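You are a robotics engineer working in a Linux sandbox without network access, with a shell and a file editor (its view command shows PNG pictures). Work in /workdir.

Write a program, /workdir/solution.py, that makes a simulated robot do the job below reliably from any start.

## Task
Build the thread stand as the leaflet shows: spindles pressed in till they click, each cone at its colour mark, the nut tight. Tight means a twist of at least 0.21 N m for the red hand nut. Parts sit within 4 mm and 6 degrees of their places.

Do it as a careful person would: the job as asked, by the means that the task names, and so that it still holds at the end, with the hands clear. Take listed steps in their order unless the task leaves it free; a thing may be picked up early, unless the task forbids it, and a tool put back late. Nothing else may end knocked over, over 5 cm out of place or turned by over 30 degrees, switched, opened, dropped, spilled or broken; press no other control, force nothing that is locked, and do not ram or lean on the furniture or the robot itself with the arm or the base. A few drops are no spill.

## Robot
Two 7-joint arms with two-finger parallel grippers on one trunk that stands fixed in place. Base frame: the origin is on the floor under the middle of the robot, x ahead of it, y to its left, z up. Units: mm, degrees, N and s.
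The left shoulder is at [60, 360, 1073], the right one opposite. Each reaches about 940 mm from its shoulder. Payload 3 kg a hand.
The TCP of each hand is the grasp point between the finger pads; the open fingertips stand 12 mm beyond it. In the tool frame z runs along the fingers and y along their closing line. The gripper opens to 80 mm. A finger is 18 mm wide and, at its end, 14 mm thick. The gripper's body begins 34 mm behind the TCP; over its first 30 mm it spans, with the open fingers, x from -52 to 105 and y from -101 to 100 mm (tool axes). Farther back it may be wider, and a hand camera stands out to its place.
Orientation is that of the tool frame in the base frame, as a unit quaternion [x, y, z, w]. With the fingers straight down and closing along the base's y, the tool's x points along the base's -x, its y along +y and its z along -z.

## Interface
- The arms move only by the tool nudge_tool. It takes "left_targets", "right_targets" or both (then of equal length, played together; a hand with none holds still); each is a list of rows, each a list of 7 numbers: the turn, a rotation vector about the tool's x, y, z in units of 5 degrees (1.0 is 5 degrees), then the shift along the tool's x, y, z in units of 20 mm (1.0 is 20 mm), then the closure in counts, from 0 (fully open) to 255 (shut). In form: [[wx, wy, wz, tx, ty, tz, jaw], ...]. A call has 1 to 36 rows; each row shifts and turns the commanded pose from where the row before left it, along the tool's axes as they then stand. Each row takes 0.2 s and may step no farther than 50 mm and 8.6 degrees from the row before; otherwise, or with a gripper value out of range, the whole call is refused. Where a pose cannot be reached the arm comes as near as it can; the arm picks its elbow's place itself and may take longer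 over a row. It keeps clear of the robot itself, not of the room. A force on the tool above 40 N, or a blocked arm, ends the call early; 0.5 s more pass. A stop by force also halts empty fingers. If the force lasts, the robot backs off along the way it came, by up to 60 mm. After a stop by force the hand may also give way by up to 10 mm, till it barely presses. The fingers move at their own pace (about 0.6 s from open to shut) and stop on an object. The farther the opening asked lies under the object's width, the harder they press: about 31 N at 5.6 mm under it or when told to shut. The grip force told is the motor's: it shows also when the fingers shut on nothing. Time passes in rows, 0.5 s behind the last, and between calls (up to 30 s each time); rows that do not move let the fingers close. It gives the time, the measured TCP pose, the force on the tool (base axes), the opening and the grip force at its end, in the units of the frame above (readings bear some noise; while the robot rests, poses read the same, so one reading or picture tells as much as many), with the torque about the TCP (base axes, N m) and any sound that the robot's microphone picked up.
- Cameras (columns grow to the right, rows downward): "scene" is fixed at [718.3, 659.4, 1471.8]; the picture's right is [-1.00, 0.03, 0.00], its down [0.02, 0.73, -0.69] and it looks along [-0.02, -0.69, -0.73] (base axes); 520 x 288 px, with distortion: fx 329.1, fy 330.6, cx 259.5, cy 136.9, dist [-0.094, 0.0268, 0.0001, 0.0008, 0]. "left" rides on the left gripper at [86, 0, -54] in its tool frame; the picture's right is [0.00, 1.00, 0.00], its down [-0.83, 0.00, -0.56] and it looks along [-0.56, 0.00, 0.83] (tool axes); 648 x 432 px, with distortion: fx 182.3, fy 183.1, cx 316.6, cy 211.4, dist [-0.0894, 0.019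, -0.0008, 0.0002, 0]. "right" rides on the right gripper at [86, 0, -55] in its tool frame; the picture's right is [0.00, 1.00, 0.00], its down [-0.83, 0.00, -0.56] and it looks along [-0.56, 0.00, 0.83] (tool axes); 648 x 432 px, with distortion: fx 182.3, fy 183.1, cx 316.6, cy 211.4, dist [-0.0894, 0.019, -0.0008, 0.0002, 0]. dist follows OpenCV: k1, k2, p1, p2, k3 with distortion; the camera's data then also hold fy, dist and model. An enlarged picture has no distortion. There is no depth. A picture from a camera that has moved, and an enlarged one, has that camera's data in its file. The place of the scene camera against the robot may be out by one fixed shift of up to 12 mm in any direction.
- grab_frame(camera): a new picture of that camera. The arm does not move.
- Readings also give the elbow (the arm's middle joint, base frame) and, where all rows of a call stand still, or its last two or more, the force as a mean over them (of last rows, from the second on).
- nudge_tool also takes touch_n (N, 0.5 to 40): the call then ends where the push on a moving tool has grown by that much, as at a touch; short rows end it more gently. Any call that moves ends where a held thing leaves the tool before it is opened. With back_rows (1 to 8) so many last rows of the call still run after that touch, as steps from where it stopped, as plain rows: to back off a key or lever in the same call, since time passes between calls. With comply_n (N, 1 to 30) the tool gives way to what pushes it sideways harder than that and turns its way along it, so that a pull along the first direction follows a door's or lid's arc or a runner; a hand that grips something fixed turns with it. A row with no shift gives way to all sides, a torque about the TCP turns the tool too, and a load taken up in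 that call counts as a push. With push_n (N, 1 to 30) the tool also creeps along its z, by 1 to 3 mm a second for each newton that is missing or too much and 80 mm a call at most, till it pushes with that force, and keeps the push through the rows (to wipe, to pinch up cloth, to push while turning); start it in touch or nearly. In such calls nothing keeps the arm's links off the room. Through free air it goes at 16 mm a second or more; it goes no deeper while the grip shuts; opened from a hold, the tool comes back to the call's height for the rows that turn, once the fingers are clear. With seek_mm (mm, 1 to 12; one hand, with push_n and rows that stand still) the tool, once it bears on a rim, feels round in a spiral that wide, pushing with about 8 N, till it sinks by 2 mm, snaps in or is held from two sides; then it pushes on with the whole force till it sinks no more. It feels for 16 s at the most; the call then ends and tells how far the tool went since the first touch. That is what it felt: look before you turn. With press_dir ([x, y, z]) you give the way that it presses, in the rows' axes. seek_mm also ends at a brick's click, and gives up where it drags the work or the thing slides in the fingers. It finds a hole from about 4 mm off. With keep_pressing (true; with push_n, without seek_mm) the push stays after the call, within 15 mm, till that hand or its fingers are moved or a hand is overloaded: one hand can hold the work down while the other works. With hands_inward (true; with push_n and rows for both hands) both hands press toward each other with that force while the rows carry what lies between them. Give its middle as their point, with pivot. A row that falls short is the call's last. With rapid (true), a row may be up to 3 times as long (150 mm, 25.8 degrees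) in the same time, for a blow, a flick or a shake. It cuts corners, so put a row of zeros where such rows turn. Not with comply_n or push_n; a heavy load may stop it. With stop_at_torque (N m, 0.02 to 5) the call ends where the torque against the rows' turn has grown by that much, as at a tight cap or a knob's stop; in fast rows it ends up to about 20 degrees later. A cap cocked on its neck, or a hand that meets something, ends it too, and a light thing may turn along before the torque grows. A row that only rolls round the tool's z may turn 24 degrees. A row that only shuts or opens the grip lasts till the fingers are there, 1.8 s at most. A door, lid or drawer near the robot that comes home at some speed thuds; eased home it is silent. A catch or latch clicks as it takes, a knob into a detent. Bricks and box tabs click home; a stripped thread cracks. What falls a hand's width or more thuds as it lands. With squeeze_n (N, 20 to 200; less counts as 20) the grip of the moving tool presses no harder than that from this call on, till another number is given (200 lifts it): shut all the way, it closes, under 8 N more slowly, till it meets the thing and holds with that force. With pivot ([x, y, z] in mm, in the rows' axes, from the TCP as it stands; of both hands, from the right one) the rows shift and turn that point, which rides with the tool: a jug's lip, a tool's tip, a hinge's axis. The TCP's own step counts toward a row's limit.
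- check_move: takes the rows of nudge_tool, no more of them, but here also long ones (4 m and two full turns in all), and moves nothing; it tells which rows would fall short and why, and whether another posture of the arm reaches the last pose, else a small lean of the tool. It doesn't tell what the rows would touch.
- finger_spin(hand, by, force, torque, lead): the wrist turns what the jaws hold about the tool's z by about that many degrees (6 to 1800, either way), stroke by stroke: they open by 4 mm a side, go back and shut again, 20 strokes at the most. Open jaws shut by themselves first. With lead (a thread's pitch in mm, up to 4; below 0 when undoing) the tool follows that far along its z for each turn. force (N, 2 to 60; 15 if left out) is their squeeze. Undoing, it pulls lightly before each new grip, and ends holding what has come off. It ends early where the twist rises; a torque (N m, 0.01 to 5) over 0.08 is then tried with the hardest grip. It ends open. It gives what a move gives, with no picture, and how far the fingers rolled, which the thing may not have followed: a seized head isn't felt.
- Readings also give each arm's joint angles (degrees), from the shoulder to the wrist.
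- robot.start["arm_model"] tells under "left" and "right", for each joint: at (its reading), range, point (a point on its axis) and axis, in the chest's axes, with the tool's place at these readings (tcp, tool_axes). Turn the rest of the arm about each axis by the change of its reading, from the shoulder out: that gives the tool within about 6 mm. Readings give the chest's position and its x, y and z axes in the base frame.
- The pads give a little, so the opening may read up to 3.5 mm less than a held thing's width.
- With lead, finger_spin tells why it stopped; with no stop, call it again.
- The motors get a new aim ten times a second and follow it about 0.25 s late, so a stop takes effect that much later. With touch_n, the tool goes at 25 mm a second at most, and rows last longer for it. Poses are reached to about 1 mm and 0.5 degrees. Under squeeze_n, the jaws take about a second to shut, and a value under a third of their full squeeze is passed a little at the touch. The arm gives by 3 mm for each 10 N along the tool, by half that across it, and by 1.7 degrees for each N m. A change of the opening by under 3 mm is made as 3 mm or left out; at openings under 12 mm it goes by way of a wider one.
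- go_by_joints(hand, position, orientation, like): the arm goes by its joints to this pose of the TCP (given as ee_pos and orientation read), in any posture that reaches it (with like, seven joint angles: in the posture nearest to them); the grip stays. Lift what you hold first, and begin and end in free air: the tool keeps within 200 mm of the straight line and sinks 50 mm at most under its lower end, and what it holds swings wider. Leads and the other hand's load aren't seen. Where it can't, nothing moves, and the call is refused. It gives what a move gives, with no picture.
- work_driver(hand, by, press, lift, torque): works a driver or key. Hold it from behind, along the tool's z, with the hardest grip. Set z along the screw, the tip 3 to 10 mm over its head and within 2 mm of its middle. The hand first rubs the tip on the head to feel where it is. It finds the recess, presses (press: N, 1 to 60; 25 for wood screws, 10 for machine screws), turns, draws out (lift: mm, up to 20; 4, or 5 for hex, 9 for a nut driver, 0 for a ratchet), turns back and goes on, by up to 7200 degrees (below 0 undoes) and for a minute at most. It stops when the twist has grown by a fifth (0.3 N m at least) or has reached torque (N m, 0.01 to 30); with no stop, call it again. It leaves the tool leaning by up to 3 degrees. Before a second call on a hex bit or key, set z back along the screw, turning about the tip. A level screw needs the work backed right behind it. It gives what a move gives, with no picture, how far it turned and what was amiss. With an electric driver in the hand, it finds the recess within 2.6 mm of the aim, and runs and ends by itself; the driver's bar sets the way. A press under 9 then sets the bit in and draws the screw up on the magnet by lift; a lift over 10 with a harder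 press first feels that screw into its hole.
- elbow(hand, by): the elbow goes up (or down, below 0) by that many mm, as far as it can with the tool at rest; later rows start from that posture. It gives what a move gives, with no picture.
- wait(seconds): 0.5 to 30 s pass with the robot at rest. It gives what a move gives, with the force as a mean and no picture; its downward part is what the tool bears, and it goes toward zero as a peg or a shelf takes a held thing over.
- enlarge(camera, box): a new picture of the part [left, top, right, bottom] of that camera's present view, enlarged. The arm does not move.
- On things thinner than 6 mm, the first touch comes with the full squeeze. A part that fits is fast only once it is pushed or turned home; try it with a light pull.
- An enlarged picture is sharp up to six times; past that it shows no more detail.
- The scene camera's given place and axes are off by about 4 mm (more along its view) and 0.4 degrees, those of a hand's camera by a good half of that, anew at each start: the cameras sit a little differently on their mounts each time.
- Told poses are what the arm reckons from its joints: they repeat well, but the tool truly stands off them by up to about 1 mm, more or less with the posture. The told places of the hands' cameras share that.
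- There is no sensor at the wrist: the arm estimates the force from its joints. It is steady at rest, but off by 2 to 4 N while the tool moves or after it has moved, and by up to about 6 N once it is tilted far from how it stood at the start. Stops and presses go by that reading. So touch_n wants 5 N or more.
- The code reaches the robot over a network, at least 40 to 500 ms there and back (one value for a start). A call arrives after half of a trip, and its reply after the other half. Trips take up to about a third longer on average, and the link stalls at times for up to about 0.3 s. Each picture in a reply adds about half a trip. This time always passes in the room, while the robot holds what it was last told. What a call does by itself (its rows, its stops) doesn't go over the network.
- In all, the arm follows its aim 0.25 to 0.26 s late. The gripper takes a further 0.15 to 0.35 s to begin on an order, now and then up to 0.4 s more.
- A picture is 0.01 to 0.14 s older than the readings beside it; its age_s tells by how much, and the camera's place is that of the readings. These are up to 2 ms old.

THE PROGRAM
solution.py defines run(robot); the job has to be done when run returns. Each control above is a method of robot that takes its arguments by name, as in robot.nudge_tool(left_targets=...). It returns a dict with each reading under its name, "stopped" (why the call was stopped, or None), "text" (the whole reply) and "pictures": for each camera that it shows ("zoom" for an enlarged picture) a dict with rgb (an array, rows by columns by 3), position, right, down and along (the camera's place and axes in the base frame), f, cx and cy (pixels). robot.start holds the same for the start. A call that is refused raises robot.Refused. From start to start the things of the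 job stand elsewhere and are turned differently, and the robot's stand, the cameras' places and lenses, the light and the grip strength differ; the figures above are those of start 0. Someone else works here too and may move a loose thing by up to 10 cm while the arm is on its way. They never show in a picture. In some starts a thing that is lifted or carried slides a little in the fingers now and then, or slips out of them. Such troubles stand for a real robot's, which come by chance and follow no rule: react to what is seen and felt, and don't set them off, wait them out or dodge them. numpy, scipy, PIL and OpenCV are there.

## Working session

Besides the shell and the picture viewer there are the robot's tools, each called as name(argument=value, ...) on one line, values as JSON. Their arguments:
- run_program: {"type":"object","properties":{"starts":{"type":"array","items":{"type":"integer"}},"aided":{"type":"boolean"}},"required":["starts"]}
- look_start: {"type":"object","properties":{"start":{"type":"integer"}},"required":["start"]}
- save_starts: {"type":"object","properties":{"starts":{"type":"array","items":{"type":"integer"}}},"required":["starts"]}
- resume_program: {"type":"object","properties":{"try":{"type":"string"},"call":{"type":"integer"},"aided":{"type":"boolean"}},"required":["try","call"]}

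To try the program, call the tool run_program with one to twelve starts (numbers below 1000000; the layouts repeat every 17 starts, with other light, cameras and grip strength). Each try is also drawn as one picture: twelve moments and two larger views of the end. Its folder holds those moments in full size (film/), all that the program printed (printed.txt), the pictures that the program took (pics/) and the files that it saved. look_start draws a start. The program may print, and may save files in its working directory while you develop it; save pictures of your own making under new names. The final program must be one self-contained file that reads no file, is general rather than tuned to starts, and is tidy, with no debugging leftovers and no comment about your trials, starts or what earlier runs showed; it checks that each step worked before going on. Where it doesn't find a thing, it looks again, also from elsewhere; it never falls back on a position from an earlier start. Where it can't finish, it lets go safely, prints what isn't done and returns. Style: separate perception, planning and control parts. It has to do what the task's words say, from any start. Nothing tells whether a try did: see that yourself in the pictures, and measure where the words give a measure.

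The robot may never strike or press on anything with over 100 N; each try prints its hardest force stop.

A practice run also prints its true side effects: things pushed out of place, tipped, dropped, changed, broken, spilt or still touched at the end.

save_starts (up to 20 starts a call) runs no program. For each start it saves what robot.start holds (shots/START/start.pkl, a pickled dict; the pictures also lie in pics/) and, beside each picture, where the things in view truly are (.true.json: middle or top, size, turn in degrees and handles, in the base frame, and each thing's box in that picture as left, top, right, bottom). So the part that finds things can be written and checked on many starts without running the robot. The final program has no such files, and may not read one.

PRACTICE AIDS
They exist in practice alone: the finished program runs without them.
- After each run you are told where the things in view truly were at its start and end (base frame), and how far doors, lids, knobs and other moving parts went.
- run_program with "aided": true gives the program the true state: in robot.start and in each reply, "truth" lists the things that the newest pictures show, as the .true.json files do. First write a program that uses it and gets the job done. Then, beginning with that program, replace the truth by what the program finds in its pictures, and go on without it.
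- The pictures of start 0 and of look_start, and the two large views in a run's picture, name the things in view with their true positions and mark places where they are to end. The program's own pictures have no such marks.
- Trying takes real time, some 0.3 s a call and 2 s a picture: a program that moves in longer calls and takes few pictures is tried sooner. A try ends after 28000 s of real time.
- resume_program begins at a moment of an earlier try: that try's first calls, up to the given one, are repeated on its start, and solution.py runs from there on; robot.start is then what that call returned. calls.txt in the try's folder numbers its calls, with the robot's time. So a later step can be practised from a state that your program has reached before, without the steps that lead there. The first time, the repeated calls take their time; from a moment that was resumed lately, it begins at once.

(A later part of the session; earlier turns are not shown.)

```bash
cd /workdir && cat src/a_head.py src/b_see.py
```

```text
"""Builds the thread stand: spindles, plates, holders, cones, mast, guide bar and hand nut.

The hands lean outward, camera on the far side, which gives them the reach for the stand.
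A hand's pose is the array (x, y, z, yaw, lean); a thing's place is the middle of its foot.
"""
import itertools
from dataclasses import dataclass

import cv2
import numpy as np
from scipy.spatial.transform import Rotation

# ------------------------------------------------------------------ the kit (mm)
TABLE = 740.0
WORK_AREA = (510.0, 1010.0, -560.0, 520.0)
BASE_TOP, BOSS_TOP, SOCKET_TOP = 12.0, 30.0, 44.0
ROW_X, MARK_X = 8.0, -41.0
STATIONS = (124.0, 52.0, -52.0, -124.0)
COLOURS = ("red", "white", "blue", "yellow")
RACK_FLOOR, RACK_PITCH = 5.0, 45.0
SPINDLE_LOOSE, SPINDLE_HOME, MAST_HOME = 23.0, 16.0, 12.0
MAST_SHOULDER, MAST_TENON = 189.0, 200.0
HEIGHT = {"plate": 10.0, "holder": 34.0, "cone": 108.0, "nut": 14.0, "bar": 12.0,
          "spindle": 100.0, "mast": 213.0}
COUNT = {"plate": 4, "holder": 4, "spindle": 4, "cone": 4, "nut": 1, "bar": 1, "mast": 1}

# ------------------------------------------------------------------ the hand (tool frame, mm)
CAMERA_PLACE = np.array([85.5, 0.0, -54.3])
CAMERA_AXES = np.array([[0.0, 1.0, 0.0], [-0.8269, 0.0, -0.5624], [-0.5624, 0.0, 0.8269]])
FINGERTIP_DROP = 14.7
UP = np.array([0.0, 0.0, 1.0])


@dataclass(eq=False)
class Thing:
    kind: str
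    place: np.ndarray
    yaw: float = 0.0
    colour: str = ""

    @property
    def name(self):
        return f"{self.colour} {self.kind}".strip()

    def point(self, x=0.0, y=0.0, z=0.0):
        return self.place + turned((x, y, z), self.yaw)


def heading(yaw):
    return np.array([np.cos(np.radians(yaw)), np.sin(np.radians(yaw)), 0.0])


def turned(points, yaw):
    return Rotation.from_euler("z", yaw, degrees=True).apply(points)


def bearing(vector):
    return np.degrees(np.arctan2(vector[..., 1], vector[..., 0]))


def wrap(angle, period=360.0):
    return (angle + period / 2) % period - period / 2


def apart(a, b):
    return float(np.hypot(a[0] - b[0], a[1] - b[1]))


def around(place, reach):
    return (max(place[0] - reach, WORK_AREA[0]), min(place[0] + reach, WORK_AREA[1]),
            max(place[1] - reach, WORK_AREA[2]), min(place[1] + reach, WORK_AREA[3]))


def within(place, area):
    return area[0] < place[0] < area[1] and area[2] < place[1] < area[3]


def attitude(poses):
    yaw, lean = np.asarray(poses)[..., 3], np.asarray(poses)[..., 4]
    return Rotation.from_euler("ZYX", np.stack([yaw, -lean, 180 + 0 * yaw], -1), degrees=True)


def shifted(pose, shift):
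    return pose + np.r_[shift, 0.0, 0.0]


# ================================================================== perception
def step_up(value, width=0.05):
    return 0.5 + 0.5 * np.tanh(value / (2 * width))


def near_hue(tones, a, b, spread_a, spread_b):
    return np.exp(-((tones[..., 1] - a) / spread_a) ** 2 - ((tones[..., 2] - b) / spread_b) ** 2)


# Tones are log brightness, log red/green and log green/blue, each less that of the table top.
SHADES = {
    "wood": lambda t: near_hue(t, 0.01, 0.02, 0.09, 0.16),
    "grey": lambda t: near_hue(t, -0.21, -0.34, 0.11, 0.14),
    "green": lambda t: near_hue(t, -0.41, -0.24, 0.11, 0.14),
    "red": lambda t: step_up(t[..., 1] - 0.28),
    "blue": lambda t: step_up(-0.62 - t[..., 2]),
    "yellow": lambda t: step_up(t[..., 2] - 0.28) * step_up(0.25 - t[..., 1]),
    "white": lambda t: near_hue(t, -0.19, -0.28, 0.12, 0.16) * step_up(t[..., 0] - 0.05),
    "black": lambda t: SHADES["grey"](t) * step_up(-0.05 - t[..., 0]),
    "light": lambda t: near_hue(t, -0.19, -0.31, 0.12, 0.16) * step_up(t[..., 0] + 0.2),
    "bright": lambda t: np.clip(t[..., 0], -1.0, 0.6),
}


class View:
    """One picture, with the means to look up points of the room in it."""

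    def __init__(self, picture, origin, axes, wood=0.0):
        self.origin, self.axes = np.asarray(origin, float), axes
        self.focal = np.array([picture["f"], picture.get("fy", picture["f"])])
        self.middle = np.array([picture["cx"], picture["cy"]])
        self.dist = picture.get("dist")
        logs = np.log(cv2.GaussianBlur(picture["rgb"].astype(np.float32), (0, 0), 0.6) + 4)
        tones = np.dstack([logs.mean(2), logs[..., 0] - logs[..., 1], logs[..., 1] - logs[..., 2]])
        self.tones = (tones - wood).astype(np.float32)

    def project(self, points):
        local = (np.asarray(points, float) - self.origin) @ self.axes.T
        x, y = (local[..., i] / np.maximum(local[..., 2], 1.0) for i in (0, 1))
        if self.dist is not None:
            k1, k2, p1, p2 = self.dist[:4]
            r2 = x * x + y * y
            k = 1 + k1 * r2 + k2 * r2 * r2
            x, y = (x * k + 2 * p1 * x * y + p2 * (r2 + 2 * x * x),
                    y * k + 2 * p2 * x * y + p1 * (r2 + 2 * y * y))
        return np.stack([x, y], -1) * self.focal + self.middle

    def sample(self, points):
        pixels = np.clip(self.project(points), -9999, 9999).astype(np.float32)
        tones = cv2.remap(self.tones, pixels.reshape(-1, pixels.shape[-2], 2), None,
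                          cv2.INTER_LINEAR, borderMode=cv2.BORDER_REPLICATE)
        return tones.reshape(*pixels.shape[:-1], 3)

    def shows(self, points, slope=1.25):
        """Whether the points are in the picture, above the hand's body and not too far aside."""
        local = (np.asarray(points, float) - self.origin) @ self.axes.T
        pixels, size = self.project(points), np.array(self.tones.shape[1::-1])
        inside = ((pixels > 2) & (pixels < size - 3)).all(-1)
        return inside & (local[..., 1] < 0.72 * local[..., 2]) & (
            np.hypot(local[..., 0], local[..., 1]) < slope * local[..., 2])

    def pixel_size(self, point):
        return float((point - self.origin) @ self.axes[2] / self.focal[0])


def level_grid(area, height, pitch):
    xs, ys = np.arange(area[0], area[1], pitch), np.arange(area[2], area[3], pitch)
    return np.stack(np.meshgrid(xs, ys, [height], indexing="ij"), -1)[:, :, 0]


def table_tone(view):
    points = level_grid((540, 900, view.origin[1] - 250, view.origin[1] + 250), TABLE, 5.0)
    return np.median(view.sample(points)[view.shows(points)], axis=0)


def find_mount(picture, opening):
    """The camera's true place and axes in the tool frame, from the seams of the finger pads."""
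    t, points, normals = np.linspace(-5.5, 5.5, 12), [], []
    for side in (1, -1):
        points += [(8.35, side * (opening / 2 + 9.9), s + 2.5) for s in t]
        points += [(s, side * (opening / 2 + 8.42), -5.7) for s in t]
        normals += [(0, side, 0)] * 2 * len(t)
    points, normals = np.array(points), np.array(normals)
    view, best = View(picture, np.zeros(3), CAMERA_AXES), np.zeros(4)
    for span, count, gap in ((9.0, 19, 1.0), (1.2, 7, 0.5), (0.4, 5, 0.3), (0.15, 5, 0.25)):
        shifts = np.linspace(-span, span, count)
        rolls = np.linspace(-span, span, 5) * 0.6 if span < 2 else [0.0]
        grid = best + np.array(list(itertools.product(shifts, shifts, shifts, rolls)))
        unroll = Rotation.from_rotvec(-np.radians(grid[:, 3:]) * CAMERA_AXES[2]).as_matrix()
        seen = np.einsum("gij,gnj->gni", unroll,
                         points - CAMERA_PLACE - (grid[:, :3] @ CAMERA_AXES)[:, None])
        rise = (view.sample(seen + gap * normals) - view.sample(seen - gap * normals))[..., 0]
        scores = (np.minimum(rise, 0.8) if gap > 0.4 else rise).mean(1)
        best = grid[scores.argmax()]
    if scores.max() < 0.4:
        return None
    roll = Rotation.from_rotvec(np.radians(best[3]) * CAMERA_AXES[2])
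    return CAMERA_PLACE + best[:3] @ CAMERA_AXES, roll.apply(CAMERA_AXES)


# An outline is an array of rows: point, normal, and the sign of the step in brightness
# along the normal (0 where any change of tone will do).
def circle(radius, z, sign=0, x=0.0, y=0.0, count=40):
    normals = heading_fan(count)
    return np.c_[normals * radius + (x, y, z), normals, np.full(count, sign)]


def heading_fan(count):
    angles = np.arange(count) * 2 * np.pi / count
    return np.c_[np.cos(angles), np.sin(angles), np.zeros(count)]


def rectangle(half_x, half_y, z, sign=0, x=0.0, y=0.0, count=8):
    rows = []
    for side, t in itertools.product((1, -1), np.linspace(-0.8, 0.8, count)):
        rows.append((x + side * half_x, y + t * half_y, z, side, 0, 0, sign))
        rows.append((x + t * half_x, y + side * half_y, z, 0, side, 0, sign))
    return np.array(rows)


MAST_OUTLINE = np.vstack([rectangle(8.0, 8.0, MAST_SHOULDER), rectangle(5.5, 5.5, MAST_TENON),
                          circle(2.7, 213.0, count=16)])
OUTLINES = {
    "plate": np.vstack([circle(27.8, 10.0, 0, count=60), circle(6.3, 10.0, 0, count=20)]),
    "holder": np.vstack([circle(13.2, 34.0), circle(5.75, 34.0, 1)]),
    "cone": np.vstack([circle(10.0, 108.0), circle(8.0, 108.0, 1)]),
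    "nut": np.vstack([circle(14.8, 14.0), circle(7.5, 14.0), circle(4.5, 14.0, 1)]),
    "spindle": np.vstack([circle(5.0, 99.2), circle(4.15, 100.0)]),
    "mast": MAST_OUTLINE,
    "stud": MAST_OUTLINE,
    "bar": np.vstack([rectangle(11.0, 140.0, 12.0, count=16), rectangle(5.9, 5.9, 12.0, count=4),
                      *(circle(7.0, 12.0, -1, 0.0, y, 16) for y in STATIONS)]),
    "base": np.vstack([rectangle(55.0, 160.0, BASE_TOP, count=20),
                       *(rectangle(6.5, 16.0, BASE_TOP, 0, MARK_X, y, 4) for y in STATIONS)]),
    "boss": np.vstack([circle(12.0, BOSS_TOP), circle(5.3, BOSS_TOP - 1, 1)]),
    "socket": np.vstack([rectangle(13.5, 13.5, SOCKET_TOP), rectangle(8.5, 8.5, SOCKET_TOP - 2, 1)]),
}


def edge_strength(view, points, normals, signs, gap):
    change = view.sample(points + gap * normals) - view.sample(points - gap * normals)
    any_change = np.sqrt(change[..., 0] ** 2 + 4 * (change[..., 1:] ** 2).sum(-1))
    strength = np.where(signs == 0, any_change, signs * change[..., 0])
    return strength / (np.abs(strength) + 0.15)


def fit_outline(view, outline, place, yaw=0.0, reach=4.0, turn=0.0, rise=0.0):
    """Slides an outline over a view: within reach sideways, turn in yaw and rise in height.

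    Returns the place, the yaw and how well edges of the picture bear the outline out (0 to 1).
    """
    outline = outline[view.shows(turned(outline[:, :3], yaw) + place, 2.0)]
    if len(outline) < 12:
        return np.array(place, float), yaw, 0.0
    centre = turned(outline[:, :3].mean(0), yaw) + place
    pixel, sight = view.pixel_size(centre), centre - view.origin
    moves = np.array([[1, 0, 0], [0, 1, 0], sight / sight[2]])
    spans, offset = np.array([reach, reach, rise, turn], float), np.zeros(4)
    count = int(np.clip(reach / max(0.7, pixel), 3, 12))
    counts = np.array([count, count, 3, 3])
    while True:
        step = spans / counts
        grid = offset + np.array(list(itertools.product(
            *(np.linspace(-s, s, 2 * n + 1) if s else [0.0] for s, n in zip(spans, counts)))))
        spin = Rotation.from_euler("z", yaw + grid[:, 3:], degrees=True).as_matrix()
        points = outline[:, :3] @ spin.swapaxes(1, 2) + (place + grid[:, :3] @ moves)[:, None]
        scores = edge_strength(view, points, outline[:, 3:6] @ spin.swapaxes(1, 2), outline[:, 6],
                               max(0.8 * step[0], 1.3 * pixel)).mean(1)
        offset = grid[scores.argmax()]
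        if step[0] < 0.25 * pixel:
            return place + offset[:3] @ moves, yaw + offset[3], float(scores.max())
        spans, counts = step * (1.2, 1.2, 1.5, 1.5), np.array([3, 3, 3, 3])


# A pattern is a list of rings: height, inner radius, outer radius, shade, weight.
def cone_pattern(colour):
    return [(8, 20, 24, colour, 0.25), (40, 17, 20, colour, 0.25), (70, 15, 17, colour, 0.2),
            (98, 12, 15, colour, 0.3), (108, 0, 6, colour, -0.3), (2, 31, 35, colour, -0.2),
            (98, 21, 25, colour, -0.2)]


PATTERNS = {
    "plate": [(10, 9, 25, "black", 1.0), (10, 32, 37, "grey", -0.7), (10, 32, 37, "wood", 0.2)],
    "holder": [(34, 7.5, 11.5, "light", 0.6), (34, 7.5, 11.5, "bright", 0.35),
               (34, 0, 3.5, "bright", -0.35), (34, 16, 20, "light", -0.4),
               (34, 16, 20, "black", -0.1), (0, 0, 12, "wood", -0.4), (0, 22, 30, "green", -0.5)],
    "nut": [(14, 9, 13, "red", 1.0), (14, 0, 5, "red", -0.3), (8, 21, 27, "red", -1.5),
            (8, 21, 27, "grey", -0.5), (8, 21, 27, "green", -1.0)],
    "spindle": [(100, 0, 3.2, "light", 1.1), (100, 8, 12, "grey", -1.5),
                (100, 8, 12, "green", -1.0)],
    "mast": [(MAST_SHOULDER, 5, 7.5, "light", 0.5), (213, 0, 3, "grey", 0.3),
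             (MAST_TENON, 0, 5, "light", 0.4), (MAST_SHOULDER, 15, 19, "grey", -1.0)],
    **{colour: cone_pattern(colour) for colour in COLOURS},
}


def spot(view, pattern, foot, area, pitch=1.5, least=0.4, spacing=20.0):
    """Places in an area where a round thing standing at height foot fits the picture, best first."""
    margin = pitch * np.ceil(40 / pitch)
    area = np.array(area) + (-margin, margin, -margin, margin)
    total, planes = 0.0, {}
    for z, inner, outer, shade, weight in pattern:
        if z not in planes:
            planes[z] = view.sample(level_grid(area, foot + z, pitch))
        steps = np.arange(-int(outer / pitch), int(outer / pitch) + 1) * pitch
        radius = np.hypot(*np.meshgrid(steps, steps))
        ring = ((radius >= inner) & (radius <= outer)).astype(np.float32)
        total = total + weight * cv2.filter2D(SHADES[shade](planes[z]), -1, ring / ring.sum())
    grid = level_grid(area, foot, pitch)
    total[~(view.shows(grid) & view.shows(grid + max(planes) * UP))] = -1
    edge = int(margin / pitch)
    total, grid = total[edge:-edge, edge:-edge], grid[edge:-edge, edge:-edge]
    found = []
    while total.max() > least and len(found) < 12:
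        index = np.unravel_index(total.argmax(), total.shape)
        found.append((grid[index], float(total[index])))
        total[np.hypot(*(grid[..., i] - grid[index][i] for i in (0, 1))) < spacing] = -1
    return found


def spot_oblong(view, shade, half_x, half_y, z, area, pitch=3.0, yaws=range(-90, 90, 3)):
    """The place, yaw and score of the oblong of a shade that best fits the picture."""
    grid = level_grid(area, TABLE + z, pitch)
    cover = (SHADES[shade](view.sample(grid)) * view.shows(grid, 1.8)).astype(np.float32)
    steps = np.arange(-int((half_y + 30) / pitch), int((half_y + 30) / pitch) + 1) * pitch
    cells = np.stack(np.meshgrid(steps, steps, indexing="ij"), -1)
    best = (None, 0.0, -1.0)
    for yaw in yaws:
        outside = np.maximum(np.abs(cells @ heading(yaw)[:2]) - half_x,
                             np.abs(cells @ heading(yaw + 90)[:2]) - half_y)
        body, rim = outside < -1, (outside > 4) & (outside < 14)
        kernel = (body / body.sum() - rim / rim.sum()).astype(np.float32)
        scores = cv2.filter2D(cover, -1, kernel, borderType=cv2.BORDER_CONSTANT)
        if scores.max() > best[2]:
            index = np.unravel_index(scores.argmax(), scores.shape)
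            best = (grid[index] - z * UP, float(yaw), float(scores.max()))
    return best




LEAST_SCORE = {"plate": 0.9, "holder": 0.62, "nut": 0.42, "spindle": 0.8, "mast": 0.6,
               **dict.fromkeys(COLOURS, 0.58)}
LEAST_QUALITY = {"plate": 0.5, "holder": 0.5, "nut": 0.6, "spindle": 0.5, "mast": 0.5,
                 "cone": 0.64, "bar": 0.45, "base": 0.6}


def recognise(view, thing, reach, rise=0.0):
    """The thing as the view shows it within reach of its place, or None.

    With rise, it may also stand that much higher or lower; a change under 2 mm counts as none.
    """
    outline, turn = OUTLINES[thing.kind], 3.0 if thing.kind in ("bar", "mast") else 0.0
    place, yaw, quality = fit_outline(view, outline, thing.place, thing.yaw, reach, turn, rise)
    if rise and abs(place[2] - thing.place[2]) < 2:
        place, yaw, quality = fit_outline(view, outline, thing.place, thing.yaw, reach, turn)
    return Thing(thing.kind, place, yaw, thing.colour) if quality >= 0.5 else None


def find_round(view, kind, area, foot):
    """The upright parts of a kind in an area, each with a score."""
    found = []
    for colour in COLOURS if kind == "cone" else ("",):
        name = colour or kind
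        for place, score in spot(view, PATTERNS[name], foot, area, least=LEAST_SCORE[name]):
            place, _, quality = fit_outline(view, OUTLINES[kind], place)
            if quality >= LEAST_QUALITY[kind]:
                found.append((Thing(kind, place, 0.0, colour), score + quality))
    return found


def find_bar(view, area):
    place, yaw, score = spot_oblong(view, "black", 11.0, 140.0, HEIGHT["bar"], area)
    fits = [fit_outline(view, OUTLINES["bar"], place + slide * heading(yaw + 90), yaw, 5.0, 3.0)
            for slide in range(-24, 25, 8)]
    place, yaw, quality = max(fits, key=lambda fit: fit[2])
    return [(Thing("bar", place, yaw), score + quality)] * (quality >= LEAST_QUALITY["bar"])


def find_base(view):
    """The base, turned so that its marks lie at MARK_X, and the station of each colour."""
    place, yaw, _ = spot_oblong(view, "green", 55.0, 160.0, BASE_TOP, WORK_AREA)
    place, yaw, quality = max((fit_outline(view, OUTLINES["base"], place, yaw + turn, 5.0, 3.0)
                               for turn in (0, 180)), key=lambda fit: fit[2])
    base = Thing("base", place, wrap(yaw))
    tones = view.sample([[base.point(MARK_X, station + y, BASE_TOP) for y in (-8, 0, 8)]
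                         for station in STATIONS])
    match = {colour: SHADES[colour](tones).mean(1) for colour in COLOURS}
    order = max(itertools.permutations(COLOURS),
                key=lambda order: sum(match[colour][i] for i, colour in enumerate(order)))
    if quality < LEAST_QUALITY["base"] or sum(match[c][i] for i, c in enumerate(order)) < 2.4:
        return None
    return base, dict(zip(order, STATIONS))


def find_rack(view, spindles):
    """The rack and its mast, from a full row of spindles."""
    for first, last in itertools.combinations(spindles, 2):
        pitch = (last.place - first.place) / 3
        row = [[other for other in spindles if apart(other.place, first.place + i * pitch) < 5]
               for i in range(4)]
        if all(row) and abs(np.linalg.norm(pitch) - RACK_PITCH) < 3:
            yaw = wrap(bearing(pitch) + 90, 180)
            ends = (first.place - pitch, last.place + pitch)
            end = max(ends, key=lambda end: fit_outline(view, MAST_OUTLINE, end, yaw)[2])
            middle = min(row[1][0].place, row[2][0].place, key=lambda place: apart(place, end))
            return (Thing("rack", middle - RACK_FLOOR * UP, yaw), Thing("mast", end, yaw),
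                    [near[0] for near in row])
    return None


def find_parts(view, area, fitted):
    """The loose parts in an area, surest first, less those that are only fitted ones seen askew."""
    def top(thing):
        return view.project(thing.point(z=HEIGHT[thing.kind]))

    found = find_bar(view, WORK_AREA) + find_round(view, "spindle", area, TABLE + RACK_FLOOR)
    for kind in ("plate", "holder", "cone", "nut"):
        found += find_round(view, kind, area, TABLE)
    return [thing for thing, _ in sorted(found, key=lambda pair: -pair[1])
            if not any(other.kind == thing.kind and np.linalg.norm(top(other) - top(thing))
                       * view.pixel_size(other.place) < 20 for other in fitted)]


class Camera:
    """A hand's camera. Its pose on the hand is calibrated from the fingers and from parallax."""

    def __init__(self, robot, side):
        self.robot, self.side, self.wood = robot, side, 0.0
        self.place, self.axes = CAMERA_PLACE, CAMERA_AXES
        self.frame = View(robot.start["pictures"][side], CAMERA_PLACE, CAMERA_AXES)

    def view(self, picture, tcp):
        tool = np.array([picture[axis] for axis in ("right", "down", "along")]).T @ CAMERA_AXES
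        return View(picture, tcp + tool @ self.place, self.axes @ tool.T, self.wood)

    def wide(self, tcp):
        return self.view(self.robot.grab_frame(camera=self.side)["pictures"][self.side], tcp)

    def enlarged(self, box):
        box = [float(edge) for edge in box]
        return self.robot.enlarge(camera=self.side, box=box)["pictures"]["zoom"]

    def close_up(self, tcp, points):
        """An enlarged view that takes in these points of the tool frame."""
        pixels, size = self.frame.project(points), np.array(self.frame.tones.shape[1::-1])
        half = np.clip(((np.ptp(pixels, axis=0) / 2 + 16) / (3, 2)).max(), 18, 108) * np.array([3, 2])
        middle = np.clip((pixels.min(0) + pixels.max(0)) / 2, half, size - half)
        return self.view(self.enlarged([*(middle - half), *(middle + half)]), tcp)

    def calibrate_on_fingers(self, opening):
        mount = find_mount(self.enlarged([205, 215, 429, 364]), opening)
        if mount:
            self.place, self.axes = mount
        return bool(mount)

    def calibrate_on_parallax(self, tool, climb, drift):
        """Corrects the tilt, given how far a fixed thing seemed to drift as the hand climbed."""
        turn = Rotation.from_rotvec(tool.inv().apply(np.cross(UP, drift) / climb))
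        self.place, self.axes = turn.apply(self.place), turn.apply(self.axes)
```

```bash
cd /workdir && cat src/c_plan.py
```

```text
# ================================================================== planning
# Things are stacks of upright rounded prisms: x, y, half length, half width, radius, top.
SHAPES = {
    "plate": [(0, 0, 0, 0, 28, 10)],
    "holder": [(0, 0, 0, 0, 15, 34)],
    "cone": [(0, 0, 0, 0, 27, 35), (0, 0, 0, 0, 24, 70), (0, 0, 0, 0, 20.5, 98),
             (0, 0, 0, 0, 10, 108)],
    "nut": [(0, 0, 0, 0, 15, 14)],
    "bar": [(0, 0, 11, 140, 0, 13)],
    "spindle": [(0, 0, 0, 0, 5, 100)],
    "mast": [(0, 0, 8, 8, 0, MAST_TENON), (0, 0, 0, 0, 4, 213)],
    "rack": [(0, 0, 31, 115, 0, 38)],
    "base": [(0, 0, 55, 160, 0, BASE_TOP), (ROW_X, 0, 13.5, 13.5, 0, SOCKET_TOP),
             *((ROW_X, y, 0, 0, 12, BOSS_TOP) for y in STATIONS)],
}


@dataclass(frozen=True)
class Handling:
    """How a kind of part is taken. A hold is the TCP's distance behind its axis and above its foot."""
    width: float
    opening: float
    holds: tuple
    leans: tuple = (20, 25, 30, 35, 40)
    faces: tuple = ()


HANDLING = {
    "spindle": Handling(10, 24, ((0, 88),), (25, 30, 35, 40, 50)),
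    "plate": Handling(56, 69, ((1, 17), (4, 17))),
    "holder": Handling(29.5, 44, ((0, 26), (4, 26))),
    "cone": Handling(40, 56, ((0, 88), (0, 98))),
    "mast": Handling(16, 32, ((0, 180),), (30, 35, 40), (0, 90, 180, 270)),
    "bar": Handling(22, 38, ((0, 17), (20, 17), (40, 17)), (20, 30, 35, 40), (90, 270)),
    "nut": Handling(30, 44, ((1, 17),), (30, 35, 40)),
}


def prisms(things, swell=0.0):
    """Rows of x, y, yaw, half length, half width, radius and top, in the base frame."""
    return np.array([(*thing.point(x, y)[:2], thing.yaw, length, width, radius + swell,
                      thing.place[2] + top)
                     for thing in things
                     for x, y, length, width, radius, top in SHAPES[thing.kind]]).reshape(-1, 7)


def side_distance(points, prism):
    x, y, yaw, length, width, radius, _ = prism
    offset = points[..., :2] - (x, y)
    along, across = (np.abs(offset @ heading(yaw + turn)[:2]) for turn in (0, 90))
    return np.hypot(np.maximum(along - length, 0), np.maximum(across - width, 0)) - radius


def headroom(balls, obstacles, margins):
    """How far each set of balls (x, y, z, radius) must rise to clear the obstacles by each margin."""
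    need, lowest = np.zeros((len(margins), len(balls))), balls[..., 2] - balls[..., 3]
    rows, columns = np.nonzero(lowest < obstacles[:, 6].max() + max(margins))
    balls, lowest = balls[rows, columns], lowest[rows, columns]
    for prism in obstacles:
        low = np.flatnonzero(lowest < prism[6] + max(margins))
        distance = np.maximum(side_distance(balls[low], prism), 0)
        for lifts, margin in zip(need, margins):
            slack = (balls[low, 3] + margin) ** 2 - distance ** 2
            over = low[slack > 0]
            np.maximum.at(lifts, rows[over], prism[6] + np.sqrt(slack[slack > 0]) - balls[over, 2])
    return need


def hand_balls(opening):
    """The hand as points and balls (x, y, z, radius) in the tool frame."""
    balls = [(90, 0, -66, 20), (66, 0, -75, 8), (54, 0, -80, 8), (42, 0, -85, 8),
             (0, 0, -135, 46), (0, 0, -170, 50), (0, 0, -207, 55)]
    for z, x, part, side in itertools.product(range(12, -31, -7), (-9, 0, 9), (0, 0.5, 1), (1, -1)):
        balls.append((x, side * (opening / 2 + part * np.interp(z, (-23, -6), (26, 14.5))), z, 0))
    for z, y in itertools.product((-36, -46, -58, -72, -88, -106), np.linspace(-101, 101, 31)):
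        half = np.interp(z, (-106, -36), (31, 18.5))
        balls += [(x, y, z, 0) for x in np.linspace(-half, half, 6 if z == -36 else 2)]
    balls += [(*corner, 0) for corner in itertools.product(
        (-28, -40, -52), (-16, -8, 0, 8, 16), (-46, -58, -70, -82))]
    return np.array(balls, float)


class Linkage:
    """The kinematics of one arm, for telling beforehand what it can reach."""

    def __init__(self, start, side, pose):
        model, chest = start["arm_model"][side], np.array(start["chest axes"], float)
        self.joints = np.array(model["point"]) @ chest + start["chest position"]
        self.axes = np.array(model["axis"]) @ chest
        self.rest, self.rest_pose = np.array(model["at"], float), pose
        self.low, self.high = np.array(model["range"], float).T

    def azimuth(self, poses):
        return bearing(poses[..., :3] - self.joints[0])

    def forward(self, angles):
        """Joint places, joint axes, TCP and tool axes for rows of joint angles."""
        turn, shift = np.tile(np.eye(3), (len(angles), 1, 1)), np.zeros((len(angles), 3))
        joints, axes = [], []
        for joint, axis, change in zip(self.joints, self.axes, np.radians(angles - self.rest).T):
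            joints.append(turn @ joint + shift)
            axes.append(turn @ axis)
            turn = turn @ Rotation.from_rotvec(np.outer(change, axis)).as_matrix()
            shift = joints[-1] - turn @ joint
        return (np.stack(joints, 1), np.stack(axes, 1), turn @ self.rest_pose[:3] + shift,
                turn @ attitude(self.rest_pose).as_matrix())

    def solve(self, poses):
        """For each pose, with the elbow up: the strain of the posture (inf out of reach), the joints."""
        swing = self.azimuth(poses) - self.azimuth(self.rest_pose)
        angles = np.tile([0.0, 35.0, 0.0, 85.0, 0.0, 35.0, 0.0], (len(poses), 1))
        angles[:, 0] = self.rest[0] + self.axes[0, 2] * swing
        angles[:, 6] = self.rest[6] + self.axes[6, 2] * (poses[:, 3] - self.rest_pose[3] - swing)
        wanted, elbow_up = attitude(poses).as_matrix(), 0.02 * np.eye(7)[[2] * len(poses), None]
        low, high = self.low + (5, 5, 5, 32, 5, 5, 5), self.high - 5
        for _ in range(30):
            stiffness = np.where((angles < low) | (angles > high), 0.3, 1e-3)
            angles = np.clip(angles, low, high)
            joints, axes, tcp, tool = self.forward(angles)
            twist = Rotation.from_matrix(wanted @ tool.swapaxes(1, 2)).as_rotvec()
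            miss = np.c_[(poses[:, :3] - tcp) / 300, twist, -0.02 * np.radians(angles[:, 2])]
            slopes = np.concatenate([np.cross(axes, tcp[:, None] - joints) / 300, axes], 2)
            slopes = np.concatenate([slopes, elbow_up.swapaxes(1, 2)], 2)
            step = np.linalg.solve(slopes @ slopes.swapaxes(1, 2) + stiffness[:, None] * np.eye(7),
                                   slopes @ miss[..., None])[..., 0]
            angles = angles + np.clip(np.degrees(step), -20, 20)
        room = np.minimum(angles - low, high - angles)
        strain = 0.3 * np.maximum((12, 12, 12, 22, 12, 12, 12) - room, 0).sum(1)
        strain += 0.05 * np.abs(angles[:, 2])
        return np.where(np.abs(miss[:, :6]).max(1) < 0.004, strain, np.inf), joints

    def body(self, poses, joints, opening):
        """The hand, wrist and forearm at each pose, as balls in the base frame."""
        hand = hand_balls(opening)
        places = hand[:, :3] @ attitude(poses).as_matrix().swapaxes(1, 2) + poses[:, None, :3]
        forearm = np.stack([joints[:, 5] + t * (joints[:, 3] - joints[:, 5])
                            for t in (0, 0.25, 0.5)], 1)
        radii = np.tile(np.r_[hand[:, 3], 70, 70, 60], (len(poses), 1))
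        return np.dstack([np.concatenate([places, forearm], 1), radii])


@dataclass(frozen=True)
class Grip:
    side: str
    lean: float
    behind: float
    above: float

    def pose(self, place, yaw):
        return np.r_[place + self.above * UP - self.behind * heading(yaw), yaw, self.lean]


def hand_yaws(linkage, thing):
    """The yaws at which a hand may hold a thing."""
    if HANDLING[thing.kind].faces:
        return [thing.yaw + face + turn for face in HANDLING[thing.kind].faces
                for turn in (-720, -360, 0, 360) if abs(thing.yaw + face + turn) < 330]
    azimuth = linkage.azimuth(thing.place)
    return [thing.yaw + 5.0 * (round((azimuth - thing.yaw) / 5) + step) for step in range(-16, 17)]


def rate_grips(linkage, side, thing, obstacles, rise, drop=0.0):
    """The best way for each grip to be at a thing and rise from there: grip -> (cost, pose).

    Where the hand finds no room, it may stay up to drop mm higher.
    """
    handling, best = HANDLING[thing.kind], {}
    options = [(Grip(side, lean, *hold), yaw) for lean in handling.leans
               for hold in handling.holds for yaw in hand_yaws(linkage, thing)]
    poses = np.array([grip.pose(thing.place, yaw) for grip, yaw in options])
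    strain, joints = linkage.solve(poses)
    usable = np.flatnonzero(np.isfinite(strain))
    if not len(usable):
        return best
    poses = poses[usable]
    body = linkage.body(poses, joints[usable], handling.opening)
    tight, roomy, wide = headroom(body, obstacles, (3.5, 7.0, 14.0))
    cost = np.maximum(strain[usable], linkage.solve(shifted(poses, rise * UP))[0])
    cost += 0.12 * tight + 2.0 * (roomy > tight + 4) + 1.0 * (wide > tight + 11)
    cost += 0.015 * np.abs(poses[:, 3] - linkage.azimuth(poses))
    for index, pose, price, lift in zip(usable, poses, cost, tight):
        grip = options[index][0]
        price += 0.1 * grip.behind + 0.5 * handling.holds.index((grip.behind, grip.above))
        if lift <= drop and price < best.get(grip, (np.inf,))[0]:
            best[grip] = (price, shifted(pose, lift * UP))
    return best


@dataclass
class Goal:
    """Where a part is to stand, and how it gets there.

    Its foot meets the stand at the height mouth, the guide is what to sight before that,
    and the part may be let go up to drop mm above its seat.
    """
    thing: Thing
    mouth: float
    guide: Thing = None
    drop: float = 0.0


@dataclass
class Transfer:
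    thing: Thing
    goal: Goal
    grip: Grip
    pick: np.ndarray
    release: np.ndarray


class Scene:
    """What is known to lie about, and what has been fitted to the base."""

    def __init__(self):
        self.base, self.rack, self.loose, self.fitted, self.marks = None, None, [], [], {}

    def parts(self, kind, colour=""):
        return [thing for thing in self.loose if thing.kind == kind and thing.colour == colour]

    def fixed(self):
        return [thing for thing in (self.base, self.rack, *self.fitted) if thing]

    def obstacles(self, without=None):
        return prisms([thing for thing in self.fixed() + self.loose if thing is not without])

    def notice(self, found, view, area):
        """Takes in what a view shows. A part found in a new place replaces one that it misses."""
        confirmed = []
        for thing in found:
            known = [other for other in self.parts(thing.kind, thing.colour)
                     if apart(other.place, thing.place) < 10]
            if known:
                known[0].place = thing.place
                known[0].yaw = thing.yaw if thing.kind == "bar" else known[0].yaw
            else:
                self.loose.append(thing)
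            confirmed += known or [thing]
        for thing in confirmed:
            kin = [other for other in self.loose + self.fitted if other.name == thing.name]
            missed = [other for other in self.parts(thing.kind, thing.colour)
                      if other not in confirmed and within(other.place, area)
                      and view.shows(other.point(z=HEIGHT[other.kind]))]
            if missed and len(kin) > (1 if thing.colour else COUNT[thing.kind]):
                self.loose.remove(missed[0])

    def lacking(self):
        return [kind for kind, count in COUNT.items()
                if sum(thing.kind == kind for thing in self.loose + self.fitted) < count]

    def move_base(self, base):
        for thing in self.fitted:
            thing.place = base.point(*turned(thing.place - self.base.place, -self.base.yaw))
            thing.yaw += base.yaw - self.base.yaw
        self.base = base

    def goal(self, kind, station):
        def on_base(kind, z):
            return Thing(kind, self.base.point(ROW_X, station, z), self.base.yaw)

        if kind == "spindle":
            return Goal(on_base(kind, SPINDLE_LOOSE), TABLE + BOSS_TOP, on_base("boss", 0))
        if kind == "mast":
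            return Goal(on_base(kind, MAST_HOME), TABLE + SOCKET_TOP, on_base("socket", 0))
        if kind in ("bar", "nut"):
            seat = MAST_HOME + MAST_SHOULDER + (HEIGHT["bar"] if kind == "nut" else 0)
            return Goal(on_base(kind, seat), TABLE + MAST_HOME + HEIGHT["mast"],
                        on_base("stud", MAST_HOME), 8.0 if kind == "nut" else 0.0)
        seat = BOSS_TOP + (0 if kind == "plate" else HEIGHT["plate"])
        return Goal(on_base(kind, seat), TABLE + SPINDLE_HOME + HEIGHT["spindle"],
                    on_base("spindle", SPINDLE_HOME), 20.0 if kind == "cone" else 55.0)

    def resting_places(self, kind):
        """Goals where one hand can leave a part for the other, roomiest first."""
        if kind in ("spindle", "mast"):
            goals = [self.goal(kind, station) for station in STATIONS[1:3] if kind == "spindle"]
            return [goal for goal in goals
                    if all(apart(goal.thing.place, thing.place) > 10 for thing in self.fitted)]
        spots = level_grid((570, 750, -200, 201), TABLE, 10.0).reshape(-1, 3)
        room = np.min([side_distance(spots, prism) for prism in self.obstacles()], 0)
        merit, goals = np.minimum(room, 65) - 0.04 * np.abs(spots[:, 1]), []
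        while len(goals) < 8 and room[merit.argmax()] > HANDLING[kind].width / 2 + 6:
            spot = spots[merit.argmax()]
            goals.append(Goal(Thing(kind, spot), TABLE))
            merit[np.linalg.norm(spots - spot, axis=1) < 35] = -np.inf
        return goals


def plan_transfer(scene, linkages, things, goal):
    """The easiest way to take one of the things to the goal with one hand, or None."""
    best, least = None, np.inf
    for side, linkage in linkages.items():
        releases = rate_grips(linkage, side, goal.thing, scene.obstacles(),
                              goal.mouth - goal.thing.place[2] + 20, goal.drop)
        for thing in things if releases else ():
            picks = rate_grips(linkage, side, thing, scene.obstacles(thing), 70)
            for grip in [grip for grip in picks if grip in releases]:
                if picks[grip][0] + releases[grip][0] < least:
                    least = picks[grip][0] + releases[grip][0]
                    best = Transfer(thing, goal, grip, picks[grip][1], releases[grip][1])
    return best


def plan_next(scene, linkages, things, goal):
    """A transfer to the goal, or else to a place from which a second one gets there."""
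    transfer = plan_transfer(scene, linkages, things, goal)
    for rest in () if transfer else scene.resting_places(goal.thing.kind):
        if plan_transfer(scene, linkages, [rest.thing], goal):
            transfer = plan_transfer(scene, linkages, things, rest)
            if transfer:
                break
    return transfer


def waypoints(start, stops, pace, turn_pace):
    """Poses along straight lines through the stops, with a pause at each."""
    path = []
    for a, b in zip([start, *stops], stops):
        count = int(max(np.linalg.norm(b[:3] - a[:3]) / pace, np.hypot(*(b - a)[3:]) / turn_pace)) + 1
        path += [a + (b - a) * (step + 1) / count for step in range(count)] + [b]


def safe_height(scene, linkage, poses, opening, cargo=None, without=None):
    """How high the TCP must be for the hand and its cargo to be clear at all these poses.

    Things on the table count as wide as they may have been moved since they were seen.
    """
    body = linkage.body(poses, linkage.solve(poses)[1], opening)
    if cargo is not None:
        places = cargo @ attitude(poses).as_matrix().swapaxes(1, 2) + poses[:, None, :3]
        body = np.concatenate([body, np.dstack([places, np.zeros(places.shape[:2])])], 1)
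    movable = [thing for thing in scene.loose if thing.place[2] < TABLE + 1 and thing is not without]
    obstacles = np.vstack([scene.obstacles(), prisms(movable, swell=100.0)])
    return float((poses[:, 2] + headroom(body, obstacles, (12.0,))[0]).max())


def plan_route(scene, linkage, start, end, opening, cargo=None):
    """Stops on a way up, across and down. A wide turn of the hand is made near the shoulder."""
    stops = np.array([start, end])
    if abs(end[3] - start[3]) > 100:
        spot = (560.0, 0.4 * linkage.joints[0, 1], 0.0)
        stops = np.array([start, (*spot, *start[3:]), (*spot, *end[3:]), end])
    stops[:, 2] = max(start[2], end[2])
    stops[:, 2] = safe_height(scene, linkage, waypoints(stops[0], stops, 12.0, 5.0), opening, cargo)
    return [*stops, end]
```

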